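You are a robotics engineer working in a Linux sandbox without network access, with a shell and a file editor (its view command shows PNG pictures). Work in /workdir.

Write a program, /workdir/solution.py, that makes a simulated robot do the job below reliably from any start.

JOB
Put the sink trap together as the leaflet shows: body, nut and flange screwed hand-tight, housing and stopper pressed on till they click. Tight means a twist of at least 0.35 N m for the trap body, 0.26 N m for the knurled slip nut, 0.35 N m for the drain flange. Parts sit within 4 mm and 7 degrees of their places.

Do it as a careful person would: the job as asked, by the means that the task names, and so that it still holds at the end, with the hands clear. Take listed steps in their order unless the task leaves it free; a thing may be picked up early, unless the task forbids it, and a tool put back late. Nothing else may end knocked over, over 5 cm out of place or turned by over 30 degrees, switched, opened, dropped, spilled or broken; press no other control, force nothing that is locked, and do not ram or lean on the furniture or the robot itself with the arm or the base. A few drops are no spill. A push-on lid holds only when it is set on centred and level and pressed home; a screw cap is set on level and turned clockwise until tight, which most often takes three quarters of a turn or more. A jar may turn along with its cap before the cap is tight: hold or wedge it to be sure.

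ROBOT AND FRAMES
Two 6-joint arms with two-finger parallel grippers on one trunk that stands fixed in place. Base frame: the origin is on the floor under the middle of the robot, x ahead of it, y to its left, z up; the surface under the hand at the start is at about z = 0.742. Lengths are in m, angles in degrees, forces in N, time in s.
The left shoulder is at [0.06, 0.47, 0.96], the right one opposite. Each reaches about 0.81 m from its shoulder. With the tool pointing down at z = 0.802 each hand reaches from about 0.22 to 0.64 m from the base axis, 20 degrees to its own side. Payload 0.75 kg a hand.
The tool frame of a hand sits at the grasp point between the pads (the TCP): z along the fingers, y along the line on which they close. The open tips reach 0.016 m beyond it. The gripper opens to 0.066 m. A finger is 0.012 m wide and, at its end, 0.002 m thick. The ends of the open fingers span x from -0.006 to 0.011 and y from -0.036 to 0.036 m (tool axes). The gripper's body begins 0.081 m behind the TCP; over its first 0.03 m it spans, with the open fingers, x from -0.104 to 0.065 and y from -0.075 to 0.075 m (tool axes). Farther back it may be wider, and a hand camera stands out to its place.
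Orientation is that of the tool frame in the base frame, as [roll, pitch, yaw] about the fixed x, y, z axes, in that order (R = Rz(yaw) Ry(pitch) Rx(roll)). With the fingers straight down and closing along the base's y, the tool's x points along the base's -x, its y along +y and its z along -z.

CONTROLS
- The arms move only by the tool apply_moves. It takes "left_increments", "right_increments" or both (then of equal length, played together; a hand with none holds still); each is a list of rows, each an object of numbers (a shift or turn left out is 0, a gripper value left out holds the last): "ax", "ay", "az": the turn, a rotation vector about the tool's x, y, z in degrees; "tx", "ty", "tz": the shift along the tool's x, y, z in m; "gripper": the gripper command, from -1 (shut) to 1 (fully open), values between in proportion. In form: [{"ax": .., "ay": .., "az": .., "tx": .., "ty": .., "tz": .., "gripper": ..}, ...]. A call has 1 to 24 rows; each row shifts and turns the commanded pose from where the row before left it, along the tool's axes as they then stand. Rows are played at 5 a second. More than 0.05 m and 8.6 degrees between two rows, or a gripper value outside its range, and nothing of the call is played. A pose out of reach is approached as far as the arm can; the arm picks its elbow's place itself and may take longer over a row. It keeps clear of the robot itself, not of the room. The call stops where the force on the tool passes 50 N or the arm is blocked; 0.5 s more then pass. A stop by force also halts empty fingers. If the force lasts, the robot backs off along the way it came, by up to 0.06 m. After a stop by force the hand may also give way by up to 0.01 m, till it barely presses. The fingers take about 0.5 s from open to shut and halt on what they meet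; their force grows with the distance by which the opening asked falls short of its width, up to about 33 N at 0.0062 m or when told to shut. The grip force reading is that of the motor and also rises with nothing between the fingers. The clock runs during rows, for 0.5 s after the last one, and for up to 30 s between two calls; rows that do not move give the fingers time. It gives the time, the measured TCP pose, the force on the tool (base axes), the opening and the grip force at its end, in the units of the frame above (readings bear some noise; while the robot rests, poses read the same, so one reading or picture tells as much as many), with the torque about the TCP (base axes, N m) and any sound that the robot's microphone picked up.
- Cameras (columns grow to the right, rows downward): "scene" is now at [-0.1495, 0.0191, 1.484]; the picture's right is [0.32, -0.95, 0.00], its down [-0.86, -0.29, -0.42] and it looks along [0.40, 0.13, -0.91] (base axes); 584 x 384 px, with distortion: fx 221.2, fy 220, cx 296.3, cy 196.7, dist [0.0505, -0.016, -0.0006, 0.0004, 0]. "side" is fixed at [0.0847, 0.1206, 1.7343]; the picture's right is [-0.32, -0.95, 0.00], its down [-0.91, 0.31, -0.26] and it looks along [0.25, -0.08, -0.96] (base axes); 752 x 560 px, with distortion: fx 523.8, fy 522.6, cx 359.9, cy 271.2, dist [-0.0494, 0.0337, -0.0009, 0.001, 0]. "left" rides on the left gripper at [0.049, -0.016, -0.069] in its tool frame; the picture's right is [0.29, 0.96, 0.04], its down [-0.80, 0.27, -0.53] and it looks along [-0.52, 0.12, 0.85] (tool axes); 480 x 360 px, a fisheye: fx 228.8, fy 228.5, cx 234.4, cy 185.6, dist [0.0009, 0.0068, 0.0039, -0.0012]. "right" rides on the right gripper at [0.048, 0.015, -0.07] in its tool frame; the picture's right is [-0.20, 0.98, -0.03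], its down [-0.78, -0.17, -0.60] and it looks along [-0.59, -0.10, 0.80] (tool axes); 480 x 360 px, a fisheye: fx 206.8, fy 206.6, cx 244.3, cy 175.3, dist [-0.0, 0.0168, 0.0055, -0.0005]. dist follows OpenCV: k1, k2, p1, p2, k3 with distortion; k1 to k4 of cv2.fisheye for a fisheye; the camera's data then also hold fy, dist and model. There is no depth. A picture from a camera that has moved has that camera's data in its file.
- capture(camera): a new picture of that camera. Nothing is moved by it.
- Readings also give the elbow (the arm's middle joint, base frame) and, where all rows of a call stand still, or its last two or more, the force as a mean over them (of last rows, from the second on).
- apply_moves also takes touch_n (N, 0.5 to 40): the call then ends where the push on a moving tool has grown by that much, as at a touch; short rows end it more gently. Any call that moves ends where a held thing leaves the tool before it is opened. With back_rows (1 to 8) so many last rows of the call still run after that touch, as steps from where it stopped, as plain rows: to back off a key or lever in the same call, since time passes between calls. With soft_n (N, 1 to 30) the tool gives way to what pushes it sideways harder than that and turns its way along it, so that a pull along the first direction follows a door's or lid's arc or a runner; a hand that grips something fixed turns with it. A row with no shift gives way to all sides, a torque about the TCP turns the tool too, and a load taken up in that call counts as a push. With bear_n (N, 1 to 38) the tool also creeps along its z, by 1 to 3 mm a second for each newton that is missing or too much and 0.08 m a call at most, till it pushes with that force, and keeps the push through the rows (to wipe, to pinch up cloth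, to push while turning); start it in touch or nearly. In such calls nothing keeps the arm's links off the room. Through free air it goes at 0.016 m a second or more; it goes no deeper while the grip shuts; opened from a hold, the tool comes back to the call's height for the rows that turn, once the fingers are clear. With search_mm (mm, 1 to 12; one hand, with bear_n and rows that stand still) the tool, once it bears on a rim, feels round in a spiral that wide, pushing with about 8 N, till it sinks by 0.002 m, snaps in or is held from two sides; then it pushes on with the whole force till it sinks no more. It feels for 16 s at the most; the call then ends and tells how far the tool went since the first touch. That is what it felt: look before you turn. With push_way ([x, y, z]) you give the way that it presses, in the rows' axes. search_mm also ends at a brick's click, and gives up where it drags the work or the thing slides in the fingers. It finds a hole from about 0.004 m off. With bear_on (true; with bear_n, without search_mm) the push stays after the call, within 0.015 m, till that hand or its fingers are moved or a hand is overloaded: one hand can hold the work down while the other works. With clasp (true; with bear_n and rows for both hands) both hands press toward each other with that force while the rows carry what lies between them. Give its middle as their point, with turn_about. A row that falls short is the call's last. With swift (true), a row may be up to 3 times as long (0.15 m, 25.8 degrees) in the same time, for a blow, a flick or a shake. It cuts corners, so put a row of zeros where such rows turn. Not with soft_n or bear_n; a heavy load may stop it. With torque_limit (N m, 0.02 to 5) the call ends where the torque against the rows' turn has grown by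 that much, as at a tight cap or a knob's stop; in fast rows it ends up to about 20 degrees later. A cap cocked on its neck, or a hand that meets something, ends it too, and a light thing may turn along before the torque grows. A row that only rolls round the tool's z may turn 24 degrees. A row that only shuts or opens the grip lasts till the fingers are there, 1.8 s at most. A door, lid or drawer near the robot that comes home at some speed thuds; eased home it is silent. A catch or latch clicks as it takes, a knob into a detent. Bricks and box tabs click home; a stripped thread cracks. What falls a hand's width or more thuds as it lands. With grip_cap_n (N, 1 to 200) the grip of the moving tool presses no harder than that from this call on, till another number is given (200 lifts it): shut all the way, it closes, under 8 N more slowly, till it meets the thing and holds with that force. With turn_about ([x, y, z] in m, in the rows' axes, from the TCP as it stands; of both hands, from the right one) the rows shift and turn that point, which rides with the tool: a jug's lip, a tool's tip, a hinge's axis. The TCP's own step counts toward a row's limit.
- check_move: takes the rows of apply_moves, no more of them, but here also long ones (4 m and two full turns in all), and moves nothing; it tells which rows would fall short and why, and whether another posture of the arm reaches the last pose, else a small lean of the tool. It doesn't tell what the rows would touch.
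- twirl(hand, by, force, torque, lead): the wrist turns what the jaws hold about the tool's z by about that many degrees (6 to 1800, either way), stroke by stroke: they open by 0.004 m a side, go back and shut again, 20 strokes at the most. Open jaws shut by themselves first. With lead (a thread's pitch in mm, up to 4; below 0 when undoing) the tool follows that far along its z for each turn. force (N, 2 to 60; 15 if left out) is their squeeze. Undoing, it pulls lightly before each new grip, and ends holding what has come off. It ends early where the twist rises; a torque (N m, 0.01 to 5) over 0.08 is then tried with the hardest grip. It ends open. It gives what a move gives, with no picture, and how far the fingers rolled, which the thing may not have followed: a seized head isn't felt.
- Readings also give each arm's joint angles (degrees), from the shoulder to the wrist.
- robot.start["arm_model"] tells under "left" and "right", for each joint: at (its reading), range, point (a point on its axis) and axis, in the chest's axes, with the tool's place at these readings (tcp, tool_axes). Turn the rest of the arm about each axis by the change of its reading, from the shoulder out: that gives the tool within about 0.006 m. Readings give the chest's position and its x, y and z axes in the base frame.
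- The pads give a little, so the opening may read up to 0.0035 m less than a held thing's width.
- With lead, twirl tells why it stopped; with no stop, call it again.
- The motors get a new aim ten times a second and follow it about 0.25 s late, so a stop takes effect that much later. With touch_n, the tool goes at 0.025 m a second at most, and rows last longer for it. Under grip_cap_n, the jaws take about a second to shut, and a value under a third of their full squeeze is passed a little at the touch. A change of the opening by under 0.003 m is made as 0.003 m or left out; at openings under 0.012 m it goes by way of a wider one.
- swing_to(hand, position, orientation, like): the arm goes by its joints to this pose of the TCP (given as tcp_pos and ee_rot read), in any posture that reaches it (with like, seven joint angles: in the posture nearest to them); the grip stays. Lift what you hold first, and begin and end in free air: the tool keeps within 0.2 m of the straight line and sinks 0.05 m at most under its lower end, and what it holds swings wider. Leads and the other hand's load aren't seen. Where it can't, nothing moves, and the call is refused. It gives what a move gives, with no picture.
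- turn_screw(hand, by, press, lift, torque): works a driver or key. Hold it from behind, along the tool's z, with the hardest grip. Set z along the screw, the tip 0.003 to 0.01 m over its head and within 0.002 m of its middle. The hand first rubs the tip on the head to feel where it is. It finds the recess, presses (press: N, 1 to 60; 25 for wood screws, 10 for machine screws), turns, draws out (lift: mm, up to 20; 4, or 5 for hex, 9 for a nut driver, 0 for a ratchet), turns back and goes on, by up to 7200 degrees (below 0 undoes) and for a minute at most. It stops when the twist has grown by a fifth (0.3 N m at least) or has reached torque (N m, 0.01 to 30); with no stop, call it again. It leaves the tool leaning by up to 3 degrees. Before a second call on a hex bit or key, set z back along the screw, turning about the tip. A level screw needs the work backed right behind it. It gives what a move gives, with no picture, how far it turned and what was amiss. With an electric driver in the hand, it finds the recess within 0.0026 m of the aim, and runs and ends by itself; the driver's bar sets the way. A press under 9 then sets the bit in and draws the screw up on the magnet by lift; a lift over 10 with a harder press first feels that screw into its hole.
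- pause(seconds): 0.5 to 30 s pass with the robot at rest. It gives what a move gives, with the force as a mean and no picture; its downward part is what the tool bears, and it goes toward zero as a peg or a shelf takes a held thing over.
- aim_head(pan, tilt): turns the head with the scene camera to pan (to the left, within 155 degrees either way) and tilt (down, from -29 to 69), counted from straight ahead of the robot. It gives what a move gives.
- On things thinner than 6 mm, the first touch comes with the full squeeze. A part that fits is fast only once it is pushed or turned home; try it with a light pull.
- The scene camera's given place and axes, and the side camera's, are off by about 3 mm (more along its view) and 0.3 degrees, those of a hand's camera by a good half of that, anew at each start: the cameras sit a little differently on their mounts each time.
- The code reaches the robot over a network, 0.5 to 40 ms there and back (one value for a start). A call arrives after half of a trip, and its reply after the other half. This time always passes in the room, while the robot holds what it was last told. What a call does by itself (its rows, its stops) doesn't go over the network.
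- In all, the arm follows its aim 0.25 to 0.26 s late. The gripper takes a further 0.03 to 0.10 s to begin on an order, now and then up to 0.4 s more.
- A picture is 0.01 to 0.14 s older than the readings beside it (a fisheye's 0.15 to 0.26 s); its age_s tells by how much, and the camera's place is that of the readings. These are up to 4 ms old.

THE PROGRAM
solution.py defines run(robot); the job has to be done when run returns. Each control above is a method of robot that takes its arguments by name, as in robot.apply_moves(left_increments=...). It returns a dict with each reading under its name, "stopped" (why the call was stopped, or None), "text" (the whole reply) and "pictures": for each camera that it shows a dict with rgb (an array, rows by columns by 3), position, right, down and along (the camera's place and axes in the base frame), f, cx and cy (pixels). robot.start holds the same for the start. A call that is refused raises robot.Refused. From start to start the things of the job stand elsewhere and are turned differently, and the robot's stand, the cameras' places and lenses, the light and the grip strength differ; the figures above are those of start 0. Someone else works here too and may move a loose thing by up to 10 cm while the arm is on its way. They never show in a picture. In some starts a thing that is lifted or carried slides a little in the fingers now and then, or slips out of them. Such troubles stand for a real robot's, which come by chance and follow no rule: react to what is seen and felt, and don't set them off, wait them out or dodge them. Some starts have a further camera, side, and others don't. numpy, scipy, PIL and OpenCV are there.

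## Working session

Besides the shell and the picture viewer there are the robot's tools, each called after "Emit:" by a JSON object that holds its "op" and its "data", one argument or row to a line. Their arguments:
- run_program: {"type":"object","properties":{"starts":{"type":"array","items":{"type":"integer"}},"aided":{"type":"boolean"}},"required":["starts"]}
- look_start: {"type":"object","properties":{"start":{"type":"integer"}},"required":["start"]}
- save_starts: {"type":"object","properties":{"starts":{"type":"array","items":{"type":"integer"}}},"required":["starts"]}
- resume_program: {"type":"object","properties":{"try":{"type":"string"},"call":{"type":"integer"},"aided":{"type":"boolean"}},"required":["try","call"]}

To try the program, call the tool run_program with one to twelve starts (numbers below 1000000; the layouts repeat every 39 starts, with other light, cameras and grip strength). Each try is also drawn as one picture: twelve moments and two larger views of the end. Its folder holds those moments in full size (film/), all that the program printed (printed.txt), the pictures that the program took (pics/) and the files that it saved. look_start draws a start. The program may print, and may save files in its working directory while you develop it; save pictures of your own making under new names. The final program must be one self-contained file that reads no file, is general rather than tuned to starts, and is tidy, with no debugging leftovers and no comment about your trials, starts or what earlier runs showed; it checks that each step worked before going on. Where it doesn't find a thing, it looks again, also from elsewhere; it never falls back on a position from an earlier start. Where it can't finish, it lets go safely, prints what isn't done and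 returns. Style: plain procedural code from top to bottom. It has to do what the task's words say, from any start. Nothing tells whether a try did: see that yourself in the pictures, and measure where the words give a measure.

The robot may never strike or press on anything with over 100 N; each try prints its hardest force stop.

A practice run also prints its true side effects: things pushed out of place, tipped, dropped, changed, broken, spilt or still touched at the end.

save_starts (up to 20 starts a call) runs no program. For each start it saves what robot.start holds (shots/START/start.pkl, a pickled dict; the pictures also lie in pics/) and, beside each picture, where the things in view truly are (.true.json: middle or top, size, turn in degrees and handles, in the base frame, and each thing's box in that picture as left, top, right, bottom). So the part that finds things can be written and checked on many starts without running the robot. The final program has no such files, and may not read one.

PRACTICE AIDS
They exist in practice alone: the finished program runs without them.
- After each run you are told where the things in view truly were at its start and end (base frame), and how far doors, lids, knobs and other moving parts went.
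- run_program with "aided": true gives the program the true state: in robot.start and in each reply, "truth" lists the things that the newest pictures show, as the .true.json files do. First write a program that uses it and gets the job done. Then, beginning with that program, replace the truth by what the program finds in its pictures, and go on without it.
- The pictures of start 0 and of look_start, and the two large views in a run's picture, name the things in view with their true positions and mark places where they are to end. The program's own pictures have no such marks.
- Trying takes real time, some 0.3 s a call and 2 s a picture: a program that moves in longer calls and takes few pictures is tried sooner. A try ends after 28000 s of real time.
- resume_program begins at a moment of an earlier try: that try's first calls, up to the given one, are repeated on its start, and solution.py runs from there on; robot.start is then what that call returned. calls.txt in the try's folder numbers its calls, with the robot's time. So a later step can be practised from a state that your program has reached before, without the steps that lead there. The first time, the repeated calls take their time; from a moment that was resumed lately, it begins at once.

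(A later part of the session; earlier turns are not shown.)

```bash
cd /workdir && cat src/30_cam.py src/35_calib.py
```

```text
# ---------------------------------------------------------------- cameras

def snap(job, arm):
    """Take a picture with a hand's camera and keep the readings that go with it."""
    lens = job.robot.capture(camera=arm.name)["pictures"][arm.name]
    told = pose(Rotation.from_matrix(np.array([lens["right"], lens["down"], lens["along"]]).T).as_matrix(),
                lens["position"])
    arm.lens = lens
    if arm.mount is None:
        arm.mount = inverse(chain(arm, arm.read)[0]) @ told
    return Record(arm=arm, lens=lens, rgb=np.ascontiguousarray(lens["rgb"], np.uint8), gap=arm.gap,
                  reads={each.name: each.read.copy() for each in job.arms}, smooth=None, clear=None, maps={})


def camera_in_tool(arm):
    return pose(turn(arm.errors[12:]) @ arm.mount[:3, :3], arm.mount[:3, 3] + arm.errors[9:12])


def camera_pose(shot):
    return tool_pose(shot.arm, shot.reads[shot.arm.name]) @ camera_in_tool(shot.arm)


def to_pixels(lens, points):
    """Fisheye projection of points given in the camera's frame."""
    across = np.hypot(points[..., 0], points[..., 1]) + 1e-12
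    angle = np.arctan2(across, points[..., 2])
    bent = angle * np.polyval(np.r_[lens["dist"][3::-1], 1], np.minimum(angle, 1.5) ** 2)
    return points[..., :2] * (bent / across)[..., None] * [lens["f"], lens["fy"]] + [lens["cx"], lens["cy"]]


def to_rays(lens, pixels):
    flat = (np.asarray(pixels, float) - [lens["cx"], lens["cy"]]) / [lens["f"], lens["fy"]]
    bent = angle = length(flat)[..., None]
    for _ in range(8):
        angle = bent / np.polyval(np.r_[lens["dist"][3::-1], 1], np.minimum(angle, 1.5) ** 2)
    return np.concatenate([unit(flat) * np.sin(angle), np.cos(angle)], -1)


def project(shot, points):
    return to_pixels(shot.lens, apply(inverse(camera_pose(shot)), points))


def sample(image, pixels):
    """Image values at an array of pixel positions; zero outside the picture."""
    flat = pixels.reshape(-1, 2).astype(np.float32)
    grid = np.resize(flat, (len(flat) // 1024 + 1, 1024, 2))
    values = cv2.remap(image, grid, None, cv2.INTER_LINEAR)
    return values.reshape((-1,) + image.shape[2:])[:len(flat)].reshape(pixels.shape[:-1] + image.shape[2:])


def gaze_pose(arm, eye, target, ahead):
    """Tool pose that puts the camera at eye, with the target seen just past the fingertips."""
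    camera = camera_in_tool(arm)[:3, 3]
    sight = unit([0.022, 0, 0.016] - camera)
    rotation = Rotation.align_vectors([unit(target - eye), ahead], [sight, [-1, 0, 0]], [np.inf, 1])[0].as_matrix()
    return pose(rotation, eye - rotation @ camera)


# ---------------------------------------------------------------- finding the arms' errors

PIXEL = 1 / 215.0
READ_NOISE = 0.03 * DEG
ERROR_SPREAD = np.r_[np.array([1.5, 1, 1, 3, 3, 3, 0.6, 0.8, 0.8]) * DEG, [2 * MM] * 3, [0.2 * DEG] * 3]


def finger_hulls(gap):
    """Corners of the convex pieces that make up both fingers, in the tool's frame."""
    levels = np.array([(17, -1, 10, 3), (0, -9, 14, 9), (-56, -34, 28, 30), (-80, -34, 28, 36)]) * MM
    return [np.array([[x, side * (gap / 2 + y), z] for z, low, high, thick in levels[k:k + 2]
                      for x in (low, high) for y in (0, thick)]) for side in (-1, 1) for k in range(3)]


def paint_hull(mask, pixels):
    cv2.fillConvexPoly(mask, cv2.convexHull(np.round(pixels).astype(np.int32)), 0)


def clear_view(shot):
    """Mask of the picture without the fingers and the lens's dark rim."""
    if shot.clear is None:
        mask = np.zeros(shot.lens["rgb"].shape[:2], np.uint8)
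        centre = np.array([shot.lens["cx"], shot.lens["cy"]])
        rim = to_pixels(shot.lens, np.array([np.sin(58 * DEG), 0, np.cos(58 * DEG)])) - centre
        cv2.circle(mask, np.round(centre).astype(int).tolist(), int(rim[0]), 1, -1)
        into_camera = inverse(camera_in_tool(shot.arm))
        for hull in finger_hulls(shot.gap):
            points = np.vstack([(hull[:, None] * k + hull * (1 - k)).reshape(-1, 3) for k in (0.25, 0.5)])
            paint_hull(mask, to_pixels(shot.lens, apply(into_camera, points)))
        shot.clear = cv2.erode(mask, np.ones((5, 5)), borderValue=0)
    return shot.clear


def camera_slopes(job, shots):
    """How each camera shifts and turns with both arms' errors and with each picture's reading noise."""
    slopes = np.zeros((len(shots), 6, 30 + 6 * len(shots)))
    for k, shot in enumerate(shots):
        arm, read, first = shot.arm, shot.reads[shot.arm.name], 15 * (shot.arm is job.arms[1])
        joints = jacobian(arm, true_angles(arm, read), camera_pose(shot)[:3, 3])
        slopes[k, :, first:first + 9] = joints @ joint_errors(arm, read)
        slopes[k, :, first + 9:first + 15] = np.kron(np.eye(2), tool_pose(arm, read)[:3, :3])
        slopes[k, :, 30 + 6 * k:36 + 6 * k] = joints
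    return slopes


def correct_arms(job, shots, change):
    for k, arm in enumerate(job.arms):
        arm.errors = arm.errors + change[15 * k:15 * k + 15]
    for shot, noise in zip(shots, change[30:].reshape(-1, 6)):
        shot.reads[shot.arm.name] += noise
        shot.clear = None


def match_features(shots):
    """Rays to distinct spots in all pictures, the picture of each, and the pairs that look alike."""
    sift = cv2.SIFT_create(1200, contrastThreshold=0.012, enable_precise_upscale=True)
    rays, looks, pairs = [], [], []
    for shot in shots:
        spots, look = sift.detectAndCompute(cv2.cvtColor(shot.rgb, cv2.COLOR_RGB2GRAY), clear_view(shot))
        fine = np.array([spot.size < 10 for spot in spots])
        rays.append(to_rays(shot.lens, [spot.pt for spot in spots])[fine])
        looks.append(np.sqrt(look / look.sum(1, keepdims=True))[fine])
    first = np.cumsum([0] + [len(r) for r in rays])
    for i in range(len(shots)):
        for j in range(i):
            unlike = 1 - looks[i] @ looks[j].T
            mine, theirs = np.arange(len(unlike)), unlike.argmin(1)
            best, second = np.partition(unlike, 1, axis=1)[:, :2].T
            good = (unlike.argmin(0)[theirs] == mine) & (best < 0.65 * second)
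            pairs.append(np.c_[first[i] + mine[good], first[j] + theirs[good]])
    return np.vstack(rays), np.repeat(np.arange(len(shots)), np.diff(first)), np.vstack(pairs)


def world_rays(shots, rays, picture):
    cameras = np.array([camera_pose(shot) for shot in shots])[picture]
    return cameras[:, :3, 3], np.einsum("nij,nj->ni", cameras[:, :3, :3], rays)


def make_rays_meet(job, shots, rays, picture, pairs):
    """First estimate of the arms' errors: matched rays have to cross. Returns the pairs that do."""
    one, two = pairs.T
    spread = np.tile(ERROR_SPREAD, 2)
    for tolerance in np.geomspace(12, 0.6, 24):
        eyes, ways = world_rays(shots, rays, picture)
        a, b, base = ways[one], ways[two], eyes[two] - eyes[one]
        size = PIXEL * np.sqrt(length(np.cross(base, a)) ** 2 + length(np.cross(base, b)) ** 2 + 1e-4)
        normal = np.cross(a, b)
        miss = (normal * base).sum(1) / size
        cameras = camera_slopes(job, shots)[:, :, :30]
        slope = (np.einsum("ni,nij->nj", np.c_[-normal, np.cross(a, np.cross(b, base))], cameras[picture[one]])
                 + np.einsum("ni,nij->nj", np.c_[normal, np.cross(b, np.cross(base, a))], cameras[picture[two]]))
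        slope /= size[:, None]
        weight = 0.1 / (tolerance ** 2 + miss ** 2)
        errors = np.concatenate([arm.errors for arm in job.arms])
        correct_arms(job, [], -np.linalg.solve((slope.T * weight) @ slope + np.diag(spread ** -2),
                                               slope.T @ (weight * miss) + errors / spread ** 2))
    return pairs[abs(miss) < 1.5]


def triangulate(eyes, ways, spot):
    """Where each spot's rays meet, each ray's miss in pixels, and how wide apart the spot's rays are."""
    across = np.eye(3) - ways[:, :, None] * ways[:, None, :]
    miss = np.zeros(len(spot))
    for _ in range(8):
        weighted = across / (1 + miss ** 2)[:, None, None]
        normal, pull = np.zeros((spot.max() + 1, 3, 3)), np.zeros((spot.max() + 1, 3, 1))
        np.add.at(normal, spot, weighted)
        np.add.at(pull, spot, weighted @ eyes[:, :, None])
        points = np.linalg.solve(normal + 1e-12 * np.eye(3), pull)[:, :, 0]
        miss = length(unit(points[spot] - eyes) - ways) / PIXEL
    values = abs(np.linalg.eigvalsh(normal)) + 1e-20
    return points, miss, np.sqrt(values[:, 0] / values[:, 2])


def calibrate(job, shots):
    """Bundle adjustment of the joints' and camera mounts' errors on spots that several pictures share."""
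    rays, picture, pairs = match_features(shots)
    pairs = make_rays_meet(job, shots, rays, picture, pairs)
    links = sparse.coo_matrix((np.ones(len(pairs)), pairs.T), (len(rays),) * 2)
    spot = connected_components(links, directed=False)[1]
    points, miss, width = triangulate(*world_rays(shots, rays, picture), spot)
    keep = (miss < 2.5) & (width[spot] > 0.03)
    keep &= np.bincount(spot, keep)[spot] >= 3
    rays, picture = rays[keep], picture[keep]
    used, spot = np.unique(spot[keep], return_inverse=True)
    points, rows = points[used], np.arange(len(rays) + 1)
    spread = np.r_[np.tile(ERROR_SPREAD, 2), np.full(6 * len(shots), READ_NOISE)]
    total = np.r_[job.arms[0].errors, job.arms[1].errors, np.zeros(6 * len(shots))]
    for _ in range(15):
        eyes, ways = world_rays(shots, rays, picture)
        seen, far = unit(points[spot] - eyes), length(points[spot] - eyes)
        miss = length(seen - ways) / PIXEL
        weight = (1 / PIXEL / np.sqrt(0.1 + miss ** 2))[:, None, None]
        by_point = (np.eye(3) - seen[:, :, None] * seen[:, None, :]) / far[:, None, None] * weight
        by_camera = np.concatenate([-by_point, cross_matrix(ways) * weight], 2)
        cameras = sparse.bsr_matrix((by_camera, picture, rows), (3 * len(rays), 6 * len(shots))).tocsr()
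        spots = sparse.bsr_matrix((by_point, spot, rows), (3 * len(rays), 3 * len(points))).tocsr()
        firmness = np.zeros((len(points), 3, 3)) + 10 * np.eye(3)
        np.add.at(firmness, spot, by_point.transpose(0, 2, 1) @ by_point)
        give = sparse.block_diag(np.linalg.inv(firmness)).tocsr()
        residual, coupling = ((seen - ways) * weight[:, 0]).ravel(), cameras.T @ spots
        slopes = camera_slopes(job, shots).reshape(6 * len(shots), -1)
        normal = slopes.T @ (cameras.T @ cameras - coupling @ give @ coupling.T).toarray() @ slopes
        pull = slopes.T @ (cameras.T @ residual - coupling @ (give @ (spots.T @ residual)))
        change = -np.linalg.solve(normal + np.diag(spread ** -2), pull + total / spread ** 2)
        points -= (give @ (spots.T @ residual + coupling.T @ (slopes @ change))).reshape(-1, 3)
        total += change
        correct_arms(job, shots, change)
    return Record(points=points, miss=np.median(miss), count=np.bincount(picture, miss < 0.7, len(shots)),
                  firmness=normal + np.diag(spread ** -2))
```

```bash
cd /workdir && cat src/40_parts.py src/50_survey.py
```

```text
# ---------------------------------------------------------------- parts

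# Each part is a stack of tubes, in mm at the nominal size:
# inner radius, outer radius, bottom, top, and the bevels of the top's inner and outer edge.
SHAPES = {
    "cup": [(18.8, 27, 1, 40, 0, 0), (18.8, 22.5, 40, 52, 0.7, 0.8)],
    "strainer": [(14, 17.2, 0, 17.5, 0, 0), (0, 2.5, 17.5, 41.5, 0, 0), (0, 6.4, 41.5, 55.3, 0, 0)],
    "gasket": [(23.2, 27, 0, 3, 0, 0)],
    "body": [(16.5, 27, 0, 44, 0, 3.7), (16.5, 20, 44, 56, 0.7, 0.8)],
    "pipe": [(13, 16, 0, 75, 0.6, 0.6)],
    "washer": [(16.7, 19.5, 0, 6, 0, 0)],
    "nut": [(16.4, 24.8, 0, 18, 0, 1.1)],
    "housing": [(16.4, 20, 0, 16, 0, 0), (16.4, 26.7, 16, 33, 0, 0), (16.4, 19.7, 33, 39, 0.7, 0.7)],
    "seal": [(20.5, 27, 0, 7, 0, 0)],
    "flange": [(12.5, 16, 0, 13.5, 0, 0), (12.5, 29, 13.5, 21, 1, 1)],
    "stopper": [(0, 11.8, 0, 17, 0, 0), (0, 23.8, 17, 24, 0, 0)],
}
RINGS = ("gasket", "washer", "seal")
EDGE_STEPS = np.arange(-12, 12.1, 0.5)


def make_part(name, frame):
    """frame: the middle of the part's underside, in the base frame or, while a hand holds it, in the tool's."""
    return Record(name=name, shape=np.array(SHAPES[name]) * MM, frame=frame, hand=None)


def carrier_of(part, shot=None):
    return np.eye(4) if part.hand is None else tool_pose(part.hand, shot and shot.reads[part.hand.name])


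def place_of(part, shot=None):
    return carrier_of(part, shot) @ part.frame


def behind(tubes, points, eye):
    """Which of the points the tubes hide from the eye; all in the tubes' frame."""
    solids = np.vstack([tubes[:, :4] - tubes[:, 5:] * [0, 0, 0, 1], tubes[:, :4] + tubes[:, [4, 5, 5, 5]] * [1, -1, 0, 0]])
    inner, outer, low, high = (solids + np.array([1, -1, 1, -1]) * 0.15 * MM).T[:, :, None]
    way = eye - points + 1e-9
    ends = np.sort(np.clip([(low - points[:, 2]) / way[:, 2], (high - points[:, 2]) / way[:, 2]], 0, 1), 0)
    closest = np.clip(-(points * way)[:, :2].sum(1) / (way ** 2)[:, :2].sum(1), *ends)
    radius = length(points[:, :2] + np.array([*ends, closest])[..., None] * way[:, :2])
    return np.any((ends[1] > ends[0]) & (radius[2] < outer) & (radius.max(0) > inner), 0)


def rims(part):
    """Radius and height of the circular edges that show on a part, at the nominal size."""
    if part.name in RINGS:
        return np.array([(r, z) for r in part.shape[0, :2] for z in (0.5 * MM, part.shape[0, 3] - 0.4 * MM)])
    found = set()
    for inner, _, _, high, bevel, _ in part.shape[part.shape[:, 0] > 0][-1:]:
        found |= {(inner + bevel, high), (inner, high - bevel)}
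    for _, outer, low, high, _, bevel in part.shape:
        found |= {(outer, low), (outer, high - bevel), (outer - bevel, high)}
    return np.array(sorted(found))


def outline(job, part, eye, spacing):
    """Points on the rims and flanks that the eye sees, and the way the outline runs there."""
    tubes, points, ways = part.shape * job.scale, [], []
    for radius, z in rims(part) * job.scale:
        angle = np.linspace(0, 2 * np.pi, int(2 * np.pi * radius / spacing), endpoint=False)
        points.append(np.c_[radius * np.cos(angle), radius * np.sin(angle), z + 0 * angle])
        ways.append(np.c_[-np.sin(angle), np.cos(angle), 0 * angle])
    for _, outer, low, high, _, bevel in tubes[tubes[:, 1] < 0.7 * length(eye[:2])]:
        z = np.arange(low + spacing / 2, high - bevel, spacing)[:, None]
        for side in (-1, 1):
            points.append(outer * heading(np.arctan2(eye[1], eye[0]) + side * np.arccos(outer / length(eye[:2])))
                          + z * UP)
            ways.append(UP + 0 * z)
    points, ways = np.vstack(points), np.vstack(ways)
    seen = ~behind(tubes, points, eye)
    return points[seen], ways[seen]


def contrast(shot):
    """The picture, smoothed a little, on a scale on which its grain is about the same everywhere."""
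    if shot.smooth is None:
        shot.smooth = cv2.GaussianBlur(np.sqrt(shot.rgb.astype(np.float32) + 20), (0, 0), 0.7)
    return shot.smooth


def edge_map(shot, blur):
    """Which way the picture's edges run, as the cosine and sine of twice the angle; strong ones count no more."""
    if blur not in shot.maps:
        x, y = (cv2.Scharr(contrast(shot), cv2.CV_32F, k, 1 - k, scale=1 / 32) for k in (1, 0))
        power = (x * x + y * y).sum(2)
        level = 0.5 * power + cv2.GaussianBlur(power, (0, 0), 1.5) + 0.1
        field = np.dstack([(y * y - x * x).sum(2), -2 * (x * y).sum(2)]) * (clear_view(shot) / level)[..., None]
        shot.maps[blur] = cv2.GaussianBlur(field, (0, 0), blur)
    return shot.maps[blur]


def in_sight(job, shot, part, others, spacing):
    """The part's outline in the base frame, without what the fingers and other parts hide."""
    frame, eye = place_of(part, shot), camera_pose(shot)[:3, 3]
    points, ways = outline(job, part, apply(inverse(frame), eye), spacing)
    points = apply(frame, points)
    seen = sample(clear_view(shot), project(shot, points)) > 0
    for other in others:
        into = inverse(place_of(other, shot))
        apart = angle_between(-apply(into, eye), into[:3, :3] @ (frame[:3, 3] - eye))
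        if other is not part and apart * length(apply(into, eye)) < 0.11:
            seen &= ~behind(other.shape * job.scale, apply(into, points), apply(into, eye))
    return points[seen], ways[seen] @ frame[:3, :3].T


def edges_near(job, shot, part, others=(), spacing=2 * MM):
    """Follow a part's outline through a picture. Gives its points, how the picture's outline shifts
    crosswise when they move, and where and how strong the edges are that lie beside each."""
    points, ways = in_sight(job, shot, part, others, spacing)
    nudged = project(shot, points[:, None] + 0.1 * MM * np.eye(4, 3, -1))
    pixels, slope = nudged[:, 0], (nudged[:, 1:] - nudged[:, :1]) / (0.1 * MM)
    along = np.einsum("ni,nij->nj", ways, slope)
    across = unit(along)[:, ::-1] * [1, -1]
    grid = pixels[:, None] + across[:, None] * EDGE_STEPS[:, None]
    profile = sum(sample(contrast(shot), grid + k * spacing * along[:, None]) for k in (-0.33, 0, 0.33)) / 3
    step = length(profile[:, 2:] - profile[:, :-2])
    before, at, after = step[:, :-2], step[:, 1:-1], step[:, 2:]
    peak = (at > before) & (at >= after) & (sample(clear_view(shot), grid[:, 2:-2]) > 0)
    return Record(points=points, pixels=pixels, slope=np.einsum("nij,nj->ni", slope, across),
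                  offset=EDGE_STEPS[2:-2] + peak * 0.25 * (after - before) / (abs(2 * at - before - after) + 1e-9),
                  strength=peak * at ** 2 / (at ** 2 + 0.6 ** 2), span=np.minimum(length(along) * spacing, 4))


def likeness(edges, blur):
    """For each outline point: how well edges within blur pixels bear it out, and their mean offset."""
    weight = edges.strength * np.exp(-0.5 * (edges.offset / blur) ** 2)
    total = weight.sum(1)
    return np.minimum(total, 1), (weight * edges.offset).sum(1) / (total + 1e-9)


def try_shifts(job, shots, parts, others, shifts, blur=0.7, spacing=4 * MM):
    """How well the parts' outlines would lie on the pictures' edges after each of the shifts."""
    total, count = np.zeros(len(shifts)), 1
    for shot in shots:
        for part in parts:
            points, ways = in_sight(job, shot, part, others, spacing)
            along = unit(project(shot, points + 0.1 * MM * ways) - project(shot, points))
            wanted = np.c_[along[:, 0] ** 2 - along[:, 1] ** 2, 2 * along.prod(1)]
            carried = (place_of(part, shot) @ inverse(place_of(part, shots[0])))[:3, :3]
            found = sample(edge_map(shot, blur), project(shot, points + (shifts @ carried.T)[:, None]))
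            total, count = total + np.einsum("nki,ki->n", found, wanted), count + len(points)
    return total / count


def lattice(reach, step):
    """Shifts in even steps, up to a reach along x, y and z."""
    axes = [np.arange(-int(r / step), int(r / step) + 1) * step for r in reach]
    return np.stack(np.meshgrid(*axes, indexing="ij"), -1).reshape(-1, 3)


def move_parts(parts, move, shot=None):
    for part in parts:
        part.frame = inverse(carrier_of(part, shot)) @ move @ place_of(part, shot)


def rough_fit(job, shots, parts, others, wide, high):
    shifts = lattice((wide, wide, high), 1.2 * MM)
    move_parts(parts, pose(np.eye(3), shifts[try_shifts(job, shots, parts, others, shifts).argmax()]), shots[0])


def fit_parts(job, shots, parts, others=(), doubt=3 * MM, tilt=2 * DEG, size=1e-5, lift=9 * MM):
    """Shift and tilt parts that hang together until their outlines lie on the pictures' edges.
    Returns the share of the outline that is borne out."""
    start = place_of(parts[0], shots[0])
    spread = np.r_[3 * doubt, 3 * doubt, lift, tilt, tilt, size, np.full(3 * len(shots), 0.3 * MM)]
    total, score = np.zeros(len(spread)), 0.0
    for reach in np.geomspace(doubt, 0.15 * MM, 14):
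        normal, pull, borne, whole = np.diag(spread ** -2), -total / spread ** 2, 0, 1e-9
        frame = place_of(parts[0], shots[0])
        centre = apply(frame, parts[0].shape[-1, 3] * job.scale * UP)
        for k, shot in enumerate(shots):
            carried = place_of(parts[0], shot) @ inverse(frame)
            for part in parts:
                edges = edges_near(job, shot, part, [*parts, *others])
                slope = edges.slope @ carried[:3, :3]
                lever = apply(inverse(carried), edges.points) - centre
                rows = np.zeros((len(slope), len(spread)))
                rows[:, :6] = np.c_[slope, np.cross(lever, slope) @ start[:3, :2], (lever * slope).sum(1)]
                rows[:, 6 + 3 * k:9 + 3 * k] = slope * (part.hand is not shot.arm)
                edges.offset = edges.offset - (rows[:, 6:] @ total[6:])[:, None]
                blur = np.clip(reach * length(slope), 0.6, 5)
                weight, offset = likeness(edges, blur[:, None])
                borne, whole = borne + weight @ edges.span, whole + edges.span.sum()
                weight = 0.05 * weight * edges.span / blur ** 2
                normal += (rows.T * weight) @ rows
                pull += rows.T @ (weight * offset)
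        change = np.linalg.solve(normal, pull) * 1.3
        total += change
        job.scale *= 1 + change[5]
        move_parts(parts, shifted(swung(np.eye(4), turn(start[:3, :2] @ change[3:5]), centre),
                                  change[:3] + change[5] * (frame[:3, 3] - centre)), shots[0])
        score = borne / whole
    return score


# ---------------------------------------------------------------- looking round

PARKED = np.array([5, 0, 85, 0, 90, 0]) * DEG
FINGERS_DOWN = np.diag([-1.0, 1.0, -1.0])


def survey_pose(arm, x, y, z, yaw, lean):
    """A pose on the arm's own side; yaw counts toward the other side, lean away from the shoulder."""
    side = np.sign(arm.shoulder[1])
    place = np.array([x, side * y, z])
    outward = unit((place - arm.shoulder) * [1, 1, 0])
    return pose(turn(np.cross(outward, UP) * lean * DEG) @ about(2, -side * yaw * DEG) @ FINGERS_DOWN, place)


def survey(job, arm):
    """Pictures of the board and the leaflet from many postures of one arm."""
    places = [(0.33, 0.38, 0.93, 10, 0), (0.28, 0.22, 0.91, 0, -12), (0.30, 0.06, 0.91, -10, -5),
              (0.42, 0.03, 0.90, 10, 8), (0.56, 0.06, 0.91, -40, 25), (0.52, 0.20, 0.90, 20, 0),
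              (0.52, 0.34, 0.92, 70, -10), (0.42, 0.22, 0.89, 110, 0), (0.44, 0.15, 0.92, 185, 0),
              (0.40, 0.15, 0.89, -80, 0), (0.36, 0.12, 1.02, 15, 5), (0.50, 0.10, 0.92, 25, 35),
              (0.46, 0.02, 0.93, 40, 85), (0.38, -0.02, 0.94, 55, 80)]
    shots = []
    for place in places:
        q = solve(arm, survey_pose(arm, *place))
        swing(job, arm, q)
        follow(job, arm, [q])
        shots.append(snap(job, arm))
    swing(job, arm, PARKED)
    return shots
```

```bash
cd /workdir && cat src/60_moves.py src/70_look.py src/75_grasp.py
```

```text
# ---------------------------------------------------------------- moving clear of things

TIP = np.array([4 * MM, 0, 16 * MM])
HAND_BOXES = np.array([[(-36, -76, -112), (31, 76, -75)], [(-112, -22, -136), (-36, 22, -96)],
                       [(36, -29, -92), (64, 29, -64)], [(-42, -42, -230), (42, 42, -112)]]) * MM


def hand_points(gap):
    """Points that fill the fingers, and points that fill the rest of the hand, in the tool's frame."""
    fingers = [hull[:4] * k + hull[4:] * (1 - k) for hull in finger_hulls(gap) for k in np.linspace(0, 1, 5)]
    fingers += [(level[:2] + level[2:]) / 2 for level in fingers]
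    boxes = [np.stack(np.meshgrid(*[np.linspace(a, b, int((b - a) / 0.022) + 2) for a, b in box.T]), -1)
             for box in HAND_BOXES]
    return np.vstack(fingers), np.vstack([box.reshape(-1, 3) for box in boxes])


def part_points(job, part):
    """Points round a part, in its own frame."""
    ring = np.array([heading(angle) for angle in np.arange(12) * 30 * DEG])
    points = [outer * ring + z * UP for _, outer, low, high in part.shape[:, :4] for z in (low, high)]
    if part.name == "body":
        points.append(ring[:, ::-1] * 15 * MM + [48 * MM, 0, 28 * MM])
    return np.vstack(points) * job.scale


def load_points(job, arm):
    return apply(arm.holds.frame, part_points(job, arm.holds)) if arm.holds else np.zeros((0, 3))


def distance_to(job, part, points):
    local = apply(inverse(place_of(part)), points) / job.scale
    radius, z = length(local[:, :2]), local[:, 2]
    gaps = [(radius - outer, np.maximum(low - z, z - high)) for _, outer, low, high in part.shape[:, :4]]
    if part.name == "body":
        gaps.append((np.hypot(local[:, 1], z - 28 * MM) - 15 * MM, abs(local[:, 0] - 24 * MM) - 24 * MM))
    gaps = np.moveaxis(gaps, 1, 2)
    return (length(np.maximum(gaps, 0)) + np.minimum(gaps.max(2), 0)).min() * job.scale


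def clearance(job, arm, tool, gap, skip=(), load=None):
    """Room between a hand at this pose, with any load in it, and everything round it."""
    fingers, body = hand_points(gap)
    if load is not None:
        fingers = np.vstack([fingers, load])
    points = apply(tool, np.vstack([fingers, body]))
    room = [points[len(fingers):, 2].min() - job.board - 8 * MM,
            length(np.maximum(abs(apply(inverse(job.leaflet.frame), points)) - job.leaflet.half, 0)).min()]
    return min(room + [distance_to(job, part, points) for part in job.parts.values()
                       if part.hand is None and part.name not in skip])


def nearest_posture(arm, tool, near):
    """Joint angles for a pose, drawn in toward the shoulder if it is out of reach."""
    inward = unit((arm.shoulder - tool[:3, 3]) * [1, 1, 0])
    for draw in np.arange(0, 0.2, 0.004):
        q = solve(arm, shifted(tool, inward * draw), near)
        if q is not None:
            return q
    raise RuntimeError("a pose is out of the %s arm's reach" % arm.name)


def eased(arm, first, last, step):
    """Joint angles from first to last, gently at both ends."""
    one, two = chain(arm, first)[0], chain(arm, last)[0]
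    count = int(max(length(two[:3, 3] - one[:3, 3]) / step, abs(last - first).max() / (6 * DEG))) + 1
    return [first + (last - first) * (1 - np.cos(np.pi * k / count)) / 2 for k in range(1, count + 1)]


def travel(job, arm, goal):
    """Go to a tool pose: up, across at the lowest height that clears everything, and down."""
    first = true_angles(arm)
    last = nearest_posture(arm, goal, None)
    ends = [chain(arm, q)[0] for q in (first, last)]
    load = load_points(job, arm)
    for height in job.board + np.arange(0.04, 0.38, 0.03):
        rise, over = [nearest_posture(arm, shifted(tool, UP * max(height - tool[2, 3], 0)), q)
                      for tool, q in zip(ends, (first, last))]
        if all(clearance(job, arm, chain(arm, q)[0], arm.gap, load=load) > 10 * MM
               for q in [rise] + eased(arm, rise, over, 20 * MM)):
            break
    stops = [first, rise, over, last]
    path = [q for one, two in zip(stops, stops[1:]) for q in eased(arm, one, two, 20 * MM)]
    follow(job, arm, path)


def pressing(arm, q, force):
    """Further motor aim with which the fingertips press straight down."""
    return -jacobian(arm, q, apply(chain(arm, q)[0], TIP * UP))[2] * force / STIFFNESS


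def work_point(arm):
    """The underside of the part in the hand, or else the fingertips, in the tool's frame."""
    return arm.holds.frame[:3, 3] if arm.holds else TIP


def miss_of(arm, goal):
    return apply(tool_pose(arm), work_point(arm)) - apply(goal, work_point(arm))


def descend(job, arm, goal, clear=0.0, most=3.0):
    """Go straight down to a pose, slowly round the height clear, from which on touches are expected.
    Stops once the hand presses with the given force; returns the height that is left."""
    left = miss_of(arm, goal)[2]
    if left > clear + 12 * MM:
        heights = np.linspace(left, min(left - 4 * MM, clear + 16 * MM), 5)[1:]
        follow(job, arm, [nearest_posture(arm, shifted(goal, z * UP), true_angles(arm)) for z in heights])
    push, lag, miss, easy = 0.0, 0.0, miss_of(arm, goal), arm.aim - arm.read
    while miss[2] > 0.8 * MM:
        step = min(np.clip(0.4 * abs(miss[2] - clear), 2 * MM, 6 * MM), max(miss[2], 1.2 * MM))
        if lag < (2.5 if miss[2] < clear else 7) * MM:
            creep(job, arm, apply(tool_pose(arm), work_point(arm)), step, -0.6 * miss * [1, 1, 0])
        elif push < most:
            push += 3
            drive(job, arm, [arm.read + easy + pressing(arm, true_angles(arm), push)])
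        else:
            break
        sank, miss = miss[2] - miss_of(arm, goal)[2], miss_of(arm, goal)
        lag = (lag + step - sank) * (sank < 0.5 * step)
        if sank > 0.8 * step and not push:
            easy = arm.aim - arm.read
        trace(job, arm, "down", step, miss, push)
    return miss[2]


def rise(job, arm, height):
    """Go straight up, gently at first."""
    tool = tool_pose(arm)
    heights = np.linspace(0, 1, int(height / (7 * MM)) + 3)[1:] ** 1.5 * height
    follow(job, arm, [nearest_posture(arm, shifted(tool, z * UP), true_angles(arm)) for z in heights], free=False)


def leaning(yaw, lean):
    """Orientation of a hand whose fingers point down and, by the lean, toward the heading yaw."""
    return about(2, yaw) @ about(1, -lean) @ FINGERS_DOWN


def top_of(job, part):
    return apply(place_of(part), part.shape[-1, 3] * job.scale * UP)


def outward(arm, point):
    return np.arctan2(*(point - arm.shoulder)[1::-1])


def viewpoints(job, arm, parts):
    """Two tool poses, well apart, from which the hand's camera sees much of the parts' outlines."""
    now, target, options = true_angles(arm), top_of(job, parts[0]), []
    tool, load = tool_pose(arm), load_points(job, arm)
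    shot = Record(arm=arm, lens=arm.lens, gap=arm.gap, clear=None, reads={a.name: a.read for a in job.arms})
    for lean in (0, 15, 30):
        yaw = outward(arm, target)
        rotation = leaning(yaw, lean * DEG)
        lowest = (np.vstack([hand_points(arm.gap)[0], load]) @ rotation[2]).min()
        for back in (-50, -25, 0, 25, 50):
            for aside in (-60, -30, 30, 60):
                place = target + about(2, yaw) @ [-back * MM, aside * MM, 16 * MM - lowest]
                q = solve(arm, pose(rotation, place))
                if q is None or clearance(job, arm, pose(rotation, place), arm.gap, load=load) < 10 * MM:
                    continue
                shot.reads[arm.name] = q - joint_errors(arm, q) @ arm.errors[:9]
                eye = camera_pose(shot)[:3, 3]
                seen = sum(len(in_sight(job, shot, part, job.parts.values(), 6 * MM)[0]) for part in parts)
                options.append((seen / length(eye - target), unit(eye - target), pose(rotation, place)))
    pairs = [(one, two) for k, one in enumerate(options) for two in options[:k]]
    if not pairs:
        raise RuntimeError("the %s hand can't get a view of the %s" % (arm.name, parts[0].name))
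    best = max(pairs, key=lambda p: p[0][0] * p[1][0] * min(length(p[0][1] - p[1][1]), 0.6))
    return sorted((option[2] for option in best), key=lambda view: length(view[:3, 3] - tool[:3, 3]))


def two_views(job, arm, parts):
    shots = []
    for view in viewpoints(job, arm, parts):
        travel(job, arm, view)
        shots.append(snap(job, arm))
    return shots


# ---------------------------------------------------------------- taking parts

# Height of the fingertips on a part that is carried, and of its underside in the finished trap, in mm.
GRIP_AT = dict(cup=22, strainer=43, gasket=0, body=45.5, pipe=55, washer=1.5, nut=3, housing=19, seal=2,
               flange=13, stopper=16)
SEAT_AT = dict(cup=0, strainer=7.5, gasket=40, body=43, pipe=60, washer=99, nut=89, housing=120, seal=153,
               flange=146, stopper=150)


def grip_width(job, part):
    if part.name in RINGS:
        return (part.shape[0, 1] - part.shape[0, 0]) * job.scale
    return 2 * job.scale * part.shape[part.shape[:, 3] > GRIP_AT[part.name] * MM, 1].max()


def grip_opening(job, part):
    return min(grip_width(job, part) + 14 * MM, OPEN)


def grip_pose(job, arm, part, frame, yaw, lean):
    """Tool pose that takes a part, standing at this frame, round its middle or, if a ring, by its wall."""
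    rotation = turn_onto(UP, frame[:3, 2]) @ leaning(yaw, lean)
    point = apply(frame, (GRIP_AT[part.name] * MM * job.scale + 4 * MM * np.sin(lean)) * UP)
    if part.name in RINGS:
        point = point - np.sign(arm.mount[1, 3]) * rotation[:, 1] * part.shape[0, :2].mean() * job.scale
        return pose(rotation, point - rotation @ (TIP + [3 * MM * np.sin(lean), 0, 0]))
    return pose(rotation, point - rotation @ (TIP + [8 * MM * np.sin(lean) - 1 * MM, 0, 0]))


def strain_of(arm, tool):
    """How awkward a pose is for the arm: near the end of its reach, or with the forearm twisted."""
    q = solve(arm, tool)
    if q is None:
        return np.inf
    spare = arm.upper + arm.fore - length(chain(arm, q)[2][3] - arm.shoulder)
    return (0.025 / spare) ** 2 + q[3] ** 2 + 0.03 * q[5] ** 2 + (0.3 / q[4]) ** 2


def easiest(job, arm, poses, gap, skip):
    """The cost and the number of the pose that the arm takes most easily and with most room."""
    best = (np.inf, 0)
    strains = [max(strain_of(arm, tool), strain_of(arm, shifted(tool, 30 * MM * UP))) for tool in poses]
    for k in np.argsort(strains):
        if strains[k] >= best[0]:
            break
        room = min(clearance(job, arm, shifted(poses[k], z * UP), gap, skip) for z in (0, 30 * MM))
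        if room > 2 * MM:
            best = min(best, (strains[k] + (12 * MM / room) ** 2, k))
    return best


def plan_grasp(job, part, target):
    """Choose the arm, the hand's lean and its headings for taking a part and for setting it at the target."""
    options, yaws, gap = [], np.arange(24) * 15 * DEG, grip_opening(job, part)
    for arm in job.arms:
        for lean in np.array([0, 10, 20, 30, 40, 50]) * DEG:
            (take, one), (put, two) = (
                easiest(job, arm, [grip_pose(job, arm, part, frame, yaw, lean) for yaw in yaws], gap, skip)
                for frame, skip in ((part.frame, [part.name]), (target, [part.name] + job.built)))
            options.append(Record(cost=take + 1.5 * put + 2 * lean ** 2, arm=arm, lean=lean, yaw=yaws[one], then=yaws[two]))
    grasp = min(options, key=lambda option: option.cost)
    if np.isinf(grasp.cost):
        raise RuntimeError("no hand can take the %s to its place" % part.name)
    return grasp


def refit(job, shots, parts, wide=0.0, tilt=0.01 * DEG, high=0.2 * MM):
    """Bring parts that hang together into line with the pictures; wide: how far off they may be."""
    others, before = list(job.parts.values()), place_of(parts[0], shots[0])
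    if wide:
        rough_fit(job, shots, parts, others, wide, high)
    score = fit_parts(job, shots, parts, others, doubt=1.2 * MM + 10 * MM * tilt, tilt=tilt, lift=high)
    trace_fit(job, shots, parts, before, score)
    return score


def take(job, part, grasp):
    arm = grasp.arm
    above = (part.shape[-1, 3] - GRIP_AT[part.name] * MM) * job.scale + 16 * MM
    set_fingers(job, arm, OPEN)
    travel(job, arm, shifted(grip_pose(job, arm, part, part.frame, grasp.yaw, grasp.lean), above * UP))
    refit(job, [snap(job, arm)], [part], wide=8 * MM)
    set_fingers(job, arm, grip_opening(job, part))
    descend(job, arm, grip_pose(job, arm, part, part.frame, grasp.yaw, grasp.lean))
    set_fingers(job, arm, 0)
    trace(job, arm, "shut", grip_width(job, part))
    part.frame, part.hand, arm.holds = inverse(tool_pose(arm)) @ part.frame, arm, part
    rise(job, arm, 25 * MM)
    refit(job, [snap(job, arm)], [part], wide=4 * MM, tilt=6 * DEG, high=2.5 * MM)


def let_go(job, arm, gap):
    part = arm.holds
    part.frame, part.hand, arm.holds = place_of(part), None, None
    set_fingers(job, arm, gap)


def carry_pose(arm, target, yaw):
    """Tool pose that brings the held part to a target frame, with the hand toward a heading."""
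    frame, rotation = arm.holds.frame, leaning(yaw, 0)
    rotation = turn_onto(rotation @ frame[:3, 2], target[:3, 2]) @ rotation
    return pose(rotation, target[:3, 3] - rotation @ frame[:3, 3])


def seat_of(job, name):
    return pose(np.eye(3), job.parts["cup"].frame[:3, 3] + SEAT_AT[name] * MM * job.scale * UP)


def stack(job):
    return [job.parts[name] for name in reversed(job.built)]
```

```bash
cd /workdir && cat dev/logger.py dev/harness.py tmp/x1.py tmp/e13.py
```

```text
import pickle, time, numpy as np
class Logged:
    """Development proxy: appends every call and reply (without pixels) to log.pkl."""
    def __init__(self, robot):
        self._r=robot; self.start=robot.start; self.Refused=robot.Refused; self.n=0
        self._f=open('log.pkl','wb'); self.truth={}
        self._put('start',{},robot.start)
    def _put(self,name,k,r):
        for t in r.get('truth') or []: self.truth[t['name']]=dict(t,n=self.n)
        r=dict(r); r['pictures']={c:{a:b for a,b in p.items() if a!='rgb'} for c,p in r.get('pictures',{}).items()}
        pickle.dump((self.n,name,k,r),self._f); self._f.flush()
    def note(self,tag,**k):
        pickle.dump((self.n,'note:'+tag,k,{}),self._f); self._f.flush()
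    def __getattr__(self,name):
        def call(**k):
            self.n+=1
            try: r=getattr(self._r,name)(**k)
            except self.Refused as e:
                self._put(name,k,{'refused':str(e)}); raise
            self._put(name,k,r); return r
        return call
def read(d):
    out=[]
    with open(d+'/log.pkl','rb') as f:
        while True:
            try: out.append(pickle.load(f))
            except EOFError: return out
LONG={'cup':'trap cup','strainer':'hair strainer','gasket':'black gasket','body':'trap body','pipe':'inlet pipe','washer':'blue slip washer','nut':'knurled slip nut','housing':'brass drain housing','seal':'red basin seal','flange':'drain flange','stopper':'pop-up stopper'}
SCALES=[.93,.948,1.056,.948,.927,.962,.945,.929,1.079,1.023,1.041,.931,.931,1.021,.948,1.072,1.079,1.021,.946,.999,1.033,.967,1.04,1.019,1.072,.931]
def true_part(truth,name,s):
    t=truth[LONG[name]]; c=np.array(t['centre'],float); y=(t['yaw']+90)*DEG
    if name=='body': c=c-10.2*MM*s*heading(y)
    c[2]-=SHAPES[name][-1][3]*MM*s/2
    return make_part(name,pose(about(2,y),c))
def tilt_of(F): return angle_between(F[:3,2],UP)/DEG
np.set_printoptions(precision=2,suppress=True,linewidth=220,sign=' ',floatmode='fixed')
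import pickle,copy,time
def checkpoint(job):
    r=job.robot; sh=getattr(job,'shots',None); job.robot=None; job.shots=None
    pickle.dump(job,open('state_%d.pkl'%r.n,'wb')); job.robot=r; job.shots=sh; print('checkpoint',r.n)
def restore(robot,run,n):
    job=pickle.load(open('/workdir/runs/%s/state_%d.pkl'%(run,n),'rb')); job.robot=Logged(robot); job.robot.n=n
    for p in job.parts.values(): p.shape=np.array(SHAPES[p.name])*MM
    return job
def near_views(shots,p,n=8):
    c=p.frame[:3,3]+UP*p.shape[-1,3]
    v=[s for s in shots if sample(clear_view(s),project(s,c[None]))[0]>0]
    return sorted(v,key=lambda s:length(camera_pose(s)[:3,3]-c))[:n]
def parts_from_truth(job,shots,truth):
    job.scale=truth['inlet pipe']['size'][2]/.075
    off=np.zeros(3)
    for it in range(3):
        job.parts={}; d=[]
        for n in SHAPES:
            p=true_part(truth,n,job.scale); c=p.frame[:3,3].copy(); p.frame[:3,3]+=off
            fit_parts(job,near_views(shots,p),[p],doubt=(5,3,2)[it]*MM,tilt=(8 if truth[LONG[n]].get('tilt',0)>3 else .1)*DEG,size=.01 if it==1 and n in('seal','gasket') else 1e-5); job.parts[n]=p; d.append(p.frame[:3,3]-c)
        off=np.median(d,0)
    job.off=off; job.board=job.parts['seal'].frame[2,3]-7.5*MM
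    t=truth['sink trap leaflet']; job.leaflet=Record(frame=pose(about(2,(t['yaw']+90)*DEG)@about(1,36*DEG),t['centre']),half=np.array([.005,.21,.165]))
def setup(robot):
    robot=Logged(robot); s=robot.start
    job=Record(robot=robot,arms=[make_arm(s,h) for h in('left','right')]); take_readings(job,s)
    for a in job.arms: swing(job,a,PARKED)
    shots=[x for a in job.arms for x in survey(job,a)]
    calibrate(job,shots); parts_from_truth(job,shots,robot.truth); print('scale',job.scale,'off',job.off/MM)
    checkpoint(job); return job
def state(job,arm,tag=''):
    T=tool_pose(arm); r=job.reply
    snd=[l for l in r['text'].split('\n') if 'ound' in l or 'click' in l or 'hear' in l]
    print(job.robot.n,tag,'tip',(apply(T,TIP)-[0,0,job.board])/MM,'gap %.1f gf %.1f'%(arm.gap/MM,r[arm.name+'_gripper_force']),'F',arm.force,'M',arm.moment,'dq',(arm.aim-arm.read)/DEG,r['stopped'] or '',*snd)
VERBOSE=[True]
def trace(job,arm,tag,*v):
    r=job.reply; snd=[l for l in r['text'].split('\n') if 'ound' in l or 'click' in l or 'hear' in l]
    if tag=='down': tag='  down want %.1f miss %s push %.1f'%(v[0]/MM,v[1]/MM,v[2])
    elif tag=='shut': tag='shut w %.1f'%(v[0]/MM)
    else: tag=tag+' '+' '.join(str(np.round(x,2)) for x in v)
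    print(job.robot.n,tag,'| z %.1f'%((apply(tool_pose(arm),TIP)[2]-job.board)/MM/job.scale),'gap %.1f'%(arm.gap/MM),'F',arm.force,'Mz %.2f'%arm.moment[2],r['stopped'] or '',*snd,file=LOG(),flush=True)
_log=[]
def LOG():
    if not _log: _log.append(open('trace.txt','w'))
    return _log[0]
def say(*a): print(*a,file=LOG(),flush=True)
def trace_fit(job,shots,parts,b,sc):
    a=place_of(parts[0],shots[0])
    say(job.robot.n,'fit',parts[0].name,'x%d'%len(parts),'held' if parts[0].hand else '','score %.2f'%sc,'moved',(a[:3,3]-b[:3,3])/MM,'tilt',a[:2,2]/DEG,'z %.1f'%((a[2,3]-job.board)/MM/job.scale))
    job.robot.note('look',errors=[x.errors for x in job.arms],scale=job.scale,fit=[p.name for p in parts],parts={p.name:(p.frame,p.hand and p.hand.name) for p in job.parts.values()},label=parts[0].name+' %.2f'%sc,count=len(shots))
def tell(job,*names):
    T=job.robot.truth; c=true_part(T,'cup',job.scale).frame[:3,3]
    for n in names:
        if LONG[n] in T: t=T[LONG[n]]; say('  true',n,(true_part(T,n,job.scale).frame[:3,3]-(c if n!='cup' else 0))/MM/(job.scale if n!='cup' else 1),'yaw',t['yaw'],'tilt',t.get('tilt'),'@',t['n'])
ON=dict(strainer='cup',gasket='cup',body='cup',pipe='body',washer='pipe',nut='pipe',housing='pipe',seal='housing',flange='housing',stopper='flange')
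def move_cup(job,xy):
    cup=job.parts['cup']; target=pose(np.eye(3),[*xy,job.board]); g=plan_grasp(job,cup,target); arm=g.arm; say('grasp',arm.name,g.lean/DEG,g.yaw/DEG,g.then/DEG,g.cost)
    take(job,cup,g); goal=carry_pose(arm,target,g.then); travel(job,arm,shifted(goal,UP*15*MM)); descend(job,arm,shifted(goal,-2*MM*UP),4*MM,3)
    let_go(job,arm,OPEN); rise(job,arm,50*MM); cup.frame=pose(np.eye(3),[*cup.frame[:2,3],job.board]); job.built=['cup']; refit(job,two_views(job,arm,[cup]),[cup],5*MM); tell(job,'cup')
def park(job,arm):
    if abs(true_angles(arm)-PARKED).max()>.1: travel(job,arm,chain(arm,PARKED)[0])
def other(job,arm): return job.arms[arm is job.arms[0]]
def check(job,arm,name):
    p=job.parts[name]; set_fingers(job,arm,OPEN); below=[q for q in stack(job) if q is not p]; sh=two_views(job,arm,sorted(stack(job),key=lambda q:-top_of(job,q)[2])); refit(job,sh,below,6*MM); refit(job,sh,[p],2.5*MM,3*DEG,10*MM); 
    say('  seen',name,(p.frame[:3,3]-job.parts['cup'].frame[:3,3])/MM/job.scale); tell(job,'cup',name)
def put(job,name,depth):
    p=job.parts[name]; base=job.parts[ON[name]]; say('=====',name)
    g=plan_grasp(job,p,pose(np.eye(3),top_of(job,base))); arm=g.arm; say('grasp',arm.name,g.lean/DEG,g.yaw/DEG,g.then/DEG,g.cost); park(job,other(job,arm))
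    take(job,p,g); sh=two_views(job,arm,[base]); refit(job,sh,stack(job),8*MM); refit(job,sh,[p],2*MM,3*DEG,5*MM); refit(job,sh,[base])
    top=top_of(job,base)
    if name in RINGS:
        far=unit((leaning(g.then,0)@p.frame[:3,3]*np.array([0,1,0])@np.eye(3) if 0 else np.sign(p.frame[1,3])*leaning(g.then,0)[:,1]))
        def P(off):
            T=carry_pose(arm,pose(turn_onto(UP,unit(UP+far*np.tan(8*DEG))),top+far*off*MM),g.then)
            low=min(apply(T,TIP+[d,0,0])[2] for d in(-.0045,.0045)); return shifted(T,UP*(top[2]-low))
        travel(job,arm,shifted(P(.5),UP*24*MM)); descend(job,arm,shifted(P(.5),-UP*.5*MM),2*MM,0)
        refit(job,[snap(job,arm)],[p],0,6*DEG,3*MM); tell(job,'cup',name)
        let_go(job,arm,13*MM); rise(job,arm,30*MM)
    else:
        goal=carry_pose(arm,pose(np.eye(3),top-UP*depth*MM),g.then)
        travel(job,arm,shifted(goal,UP*(depth+22)*MM)); refit(job,[snap(job,arm)],[p],2*MM,2*DEG,5*MM); goal=carry_pose(arm,pose(np.eye(3),top-UP*depth*MM),g.then); left=descend(job,arm,goal,(depth+1)*MM); say('sank %.1f'%(depth-left/MM)); snap(job,arm); tell(job,'cup',name)
        let_go(job,arm,grip_opening(job,p)); rise(job,arm,max(top[2],top_of(job,p)[2])-apply(tool_pose(arm),TIP)[2]+15*MM)
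    job.built.append(name); check(job,arm,name); checkpoint(job)
def upright(job,arm,z,roll):
    c=job.parts['cup'].frame[:3,3]+UP*z*MM*job.scale; Rm=leaning(outward(arm,c)-roll*DEG-arm.errors[5],0); return pose(Rm,c+UP*TIP[2])
def height(job,name,top=True): p=job.parts[name]; return ((top_of(job,p) if top else p.frame[:3,3])[2]-job.parts['cup'].frame[2,3])/MM/job.scale
def sweep(job,name,z,rolls=(0,90)):
    arm=job.arms[1]; park(job,other(job,arm)); base=job.parts[ON[name]]; p=job.parts[name]; say('--- sweep',name); set_fingers(job,arm,OPEN)
    sh=two_views(job,arm,[base]); refit(job,sh,stack(job),6*MM); h=height(job,base.name)
    set_fingers(job,arm,2*base.shape[-1,1]*job.scale+2*MM)
    for roll in rolls:
        U=lambda z:(lambda T:shifted(T,-T[:3,0]*TIP[0]))(upright(job,arm,z,roll))
        travel(job,arm,U(h+14)); descend(job,arm,U(z),(h-z+3)*MM*job.scale,8); snap(job,arm); tell(job,'cup',name); rise(job,arm,(h-z+14)*MM)
    p.frame=shifted(job.parts['cup'].frame,UP*(z*MM-p.shape[0,3])*job.scale); check(job,arm,name); checkpoint(job)
def raw(job,arm,aims,rest=1,**o):
    rows=[]
    for a in aims: rows+=rows_between(arm,arm.aim,a); arm.aim=a
    return take_readings(job,job.robot.apply_moves(**{arm.name+'_increments':rows+[{'tz':0.}]*rest},**o))
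def clasp(job,name,zt,roll):
    arm=job.arms[1]; park(job,other(job,arm)); p=job.parts[name]; say('--- clasp',name); z=height(job,name,False)+zt
    h=max(height(job,n) for n in job.built)
    set_fingers(job,arm,OPEN); travel(job,arm,upright(job,arm,h+14,roll)); refit(job,[snap(job,arm)],stack(job),6*MM); descend(job,arm,upright(job,arm,z,roll)); set_fingers(job,arm,0); trace(job,arm,'gripped')
def bear(job,arm,f):
    q=true_angles(arm); arm.side=np.array([0,1.,0,0,0,1]); a=q+lead(arm,q)+pressing(arm,q,f); raw(job,arm,[arm.aim+(a-arm.aim)*k for k in(.33,.67,1)]); trace(job,arm,'bear',f)
def spin(job,arm,deg,step,names,every=3):
    for k in range(int(abs(deg/step))):
        raw(job,arm,[arm.aim+np.eye(6)[5]*step*DEG],1); trace(job,arm,'roll',arm.read[5]/DEG,(arm.aim-arm.read)[5]/DEG)
        if k%every==every-1: snap(job,arm); tell(job,*names)
        if abs(arm.moment[2])>.6: return True
        if arm.read[5]/DEG+step>176: return
def fix(job,name,z=None):
    SEAT_AT[name]=height(job,name,False) if z is None else z; job.parts[name].frame=seat_of(job,name)
def run(robot):
    job=restore(robot,'025_start2',395); L,R=job.arms; raw(job,R,[]); snap(job,R); tell(job,'cup','body','gasket')
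    job.parts['cup'].frame=pose(np.eye(3),np.r_[true_part(job.robot.truth,'cup',job.scale).frame[:2,3]+job.off[:2],job.board])
    for n in ('strainer','gasket','body'): job.parts[n].frame=seat_of(job,n)
    rise(job,R,.04)
    put(job,'pipe',50); fix(job,'pipe')
    put(job,'washer',0); sweep(job,'washer',103); fix(job,'washer')
    put(job,'nut',55)
```

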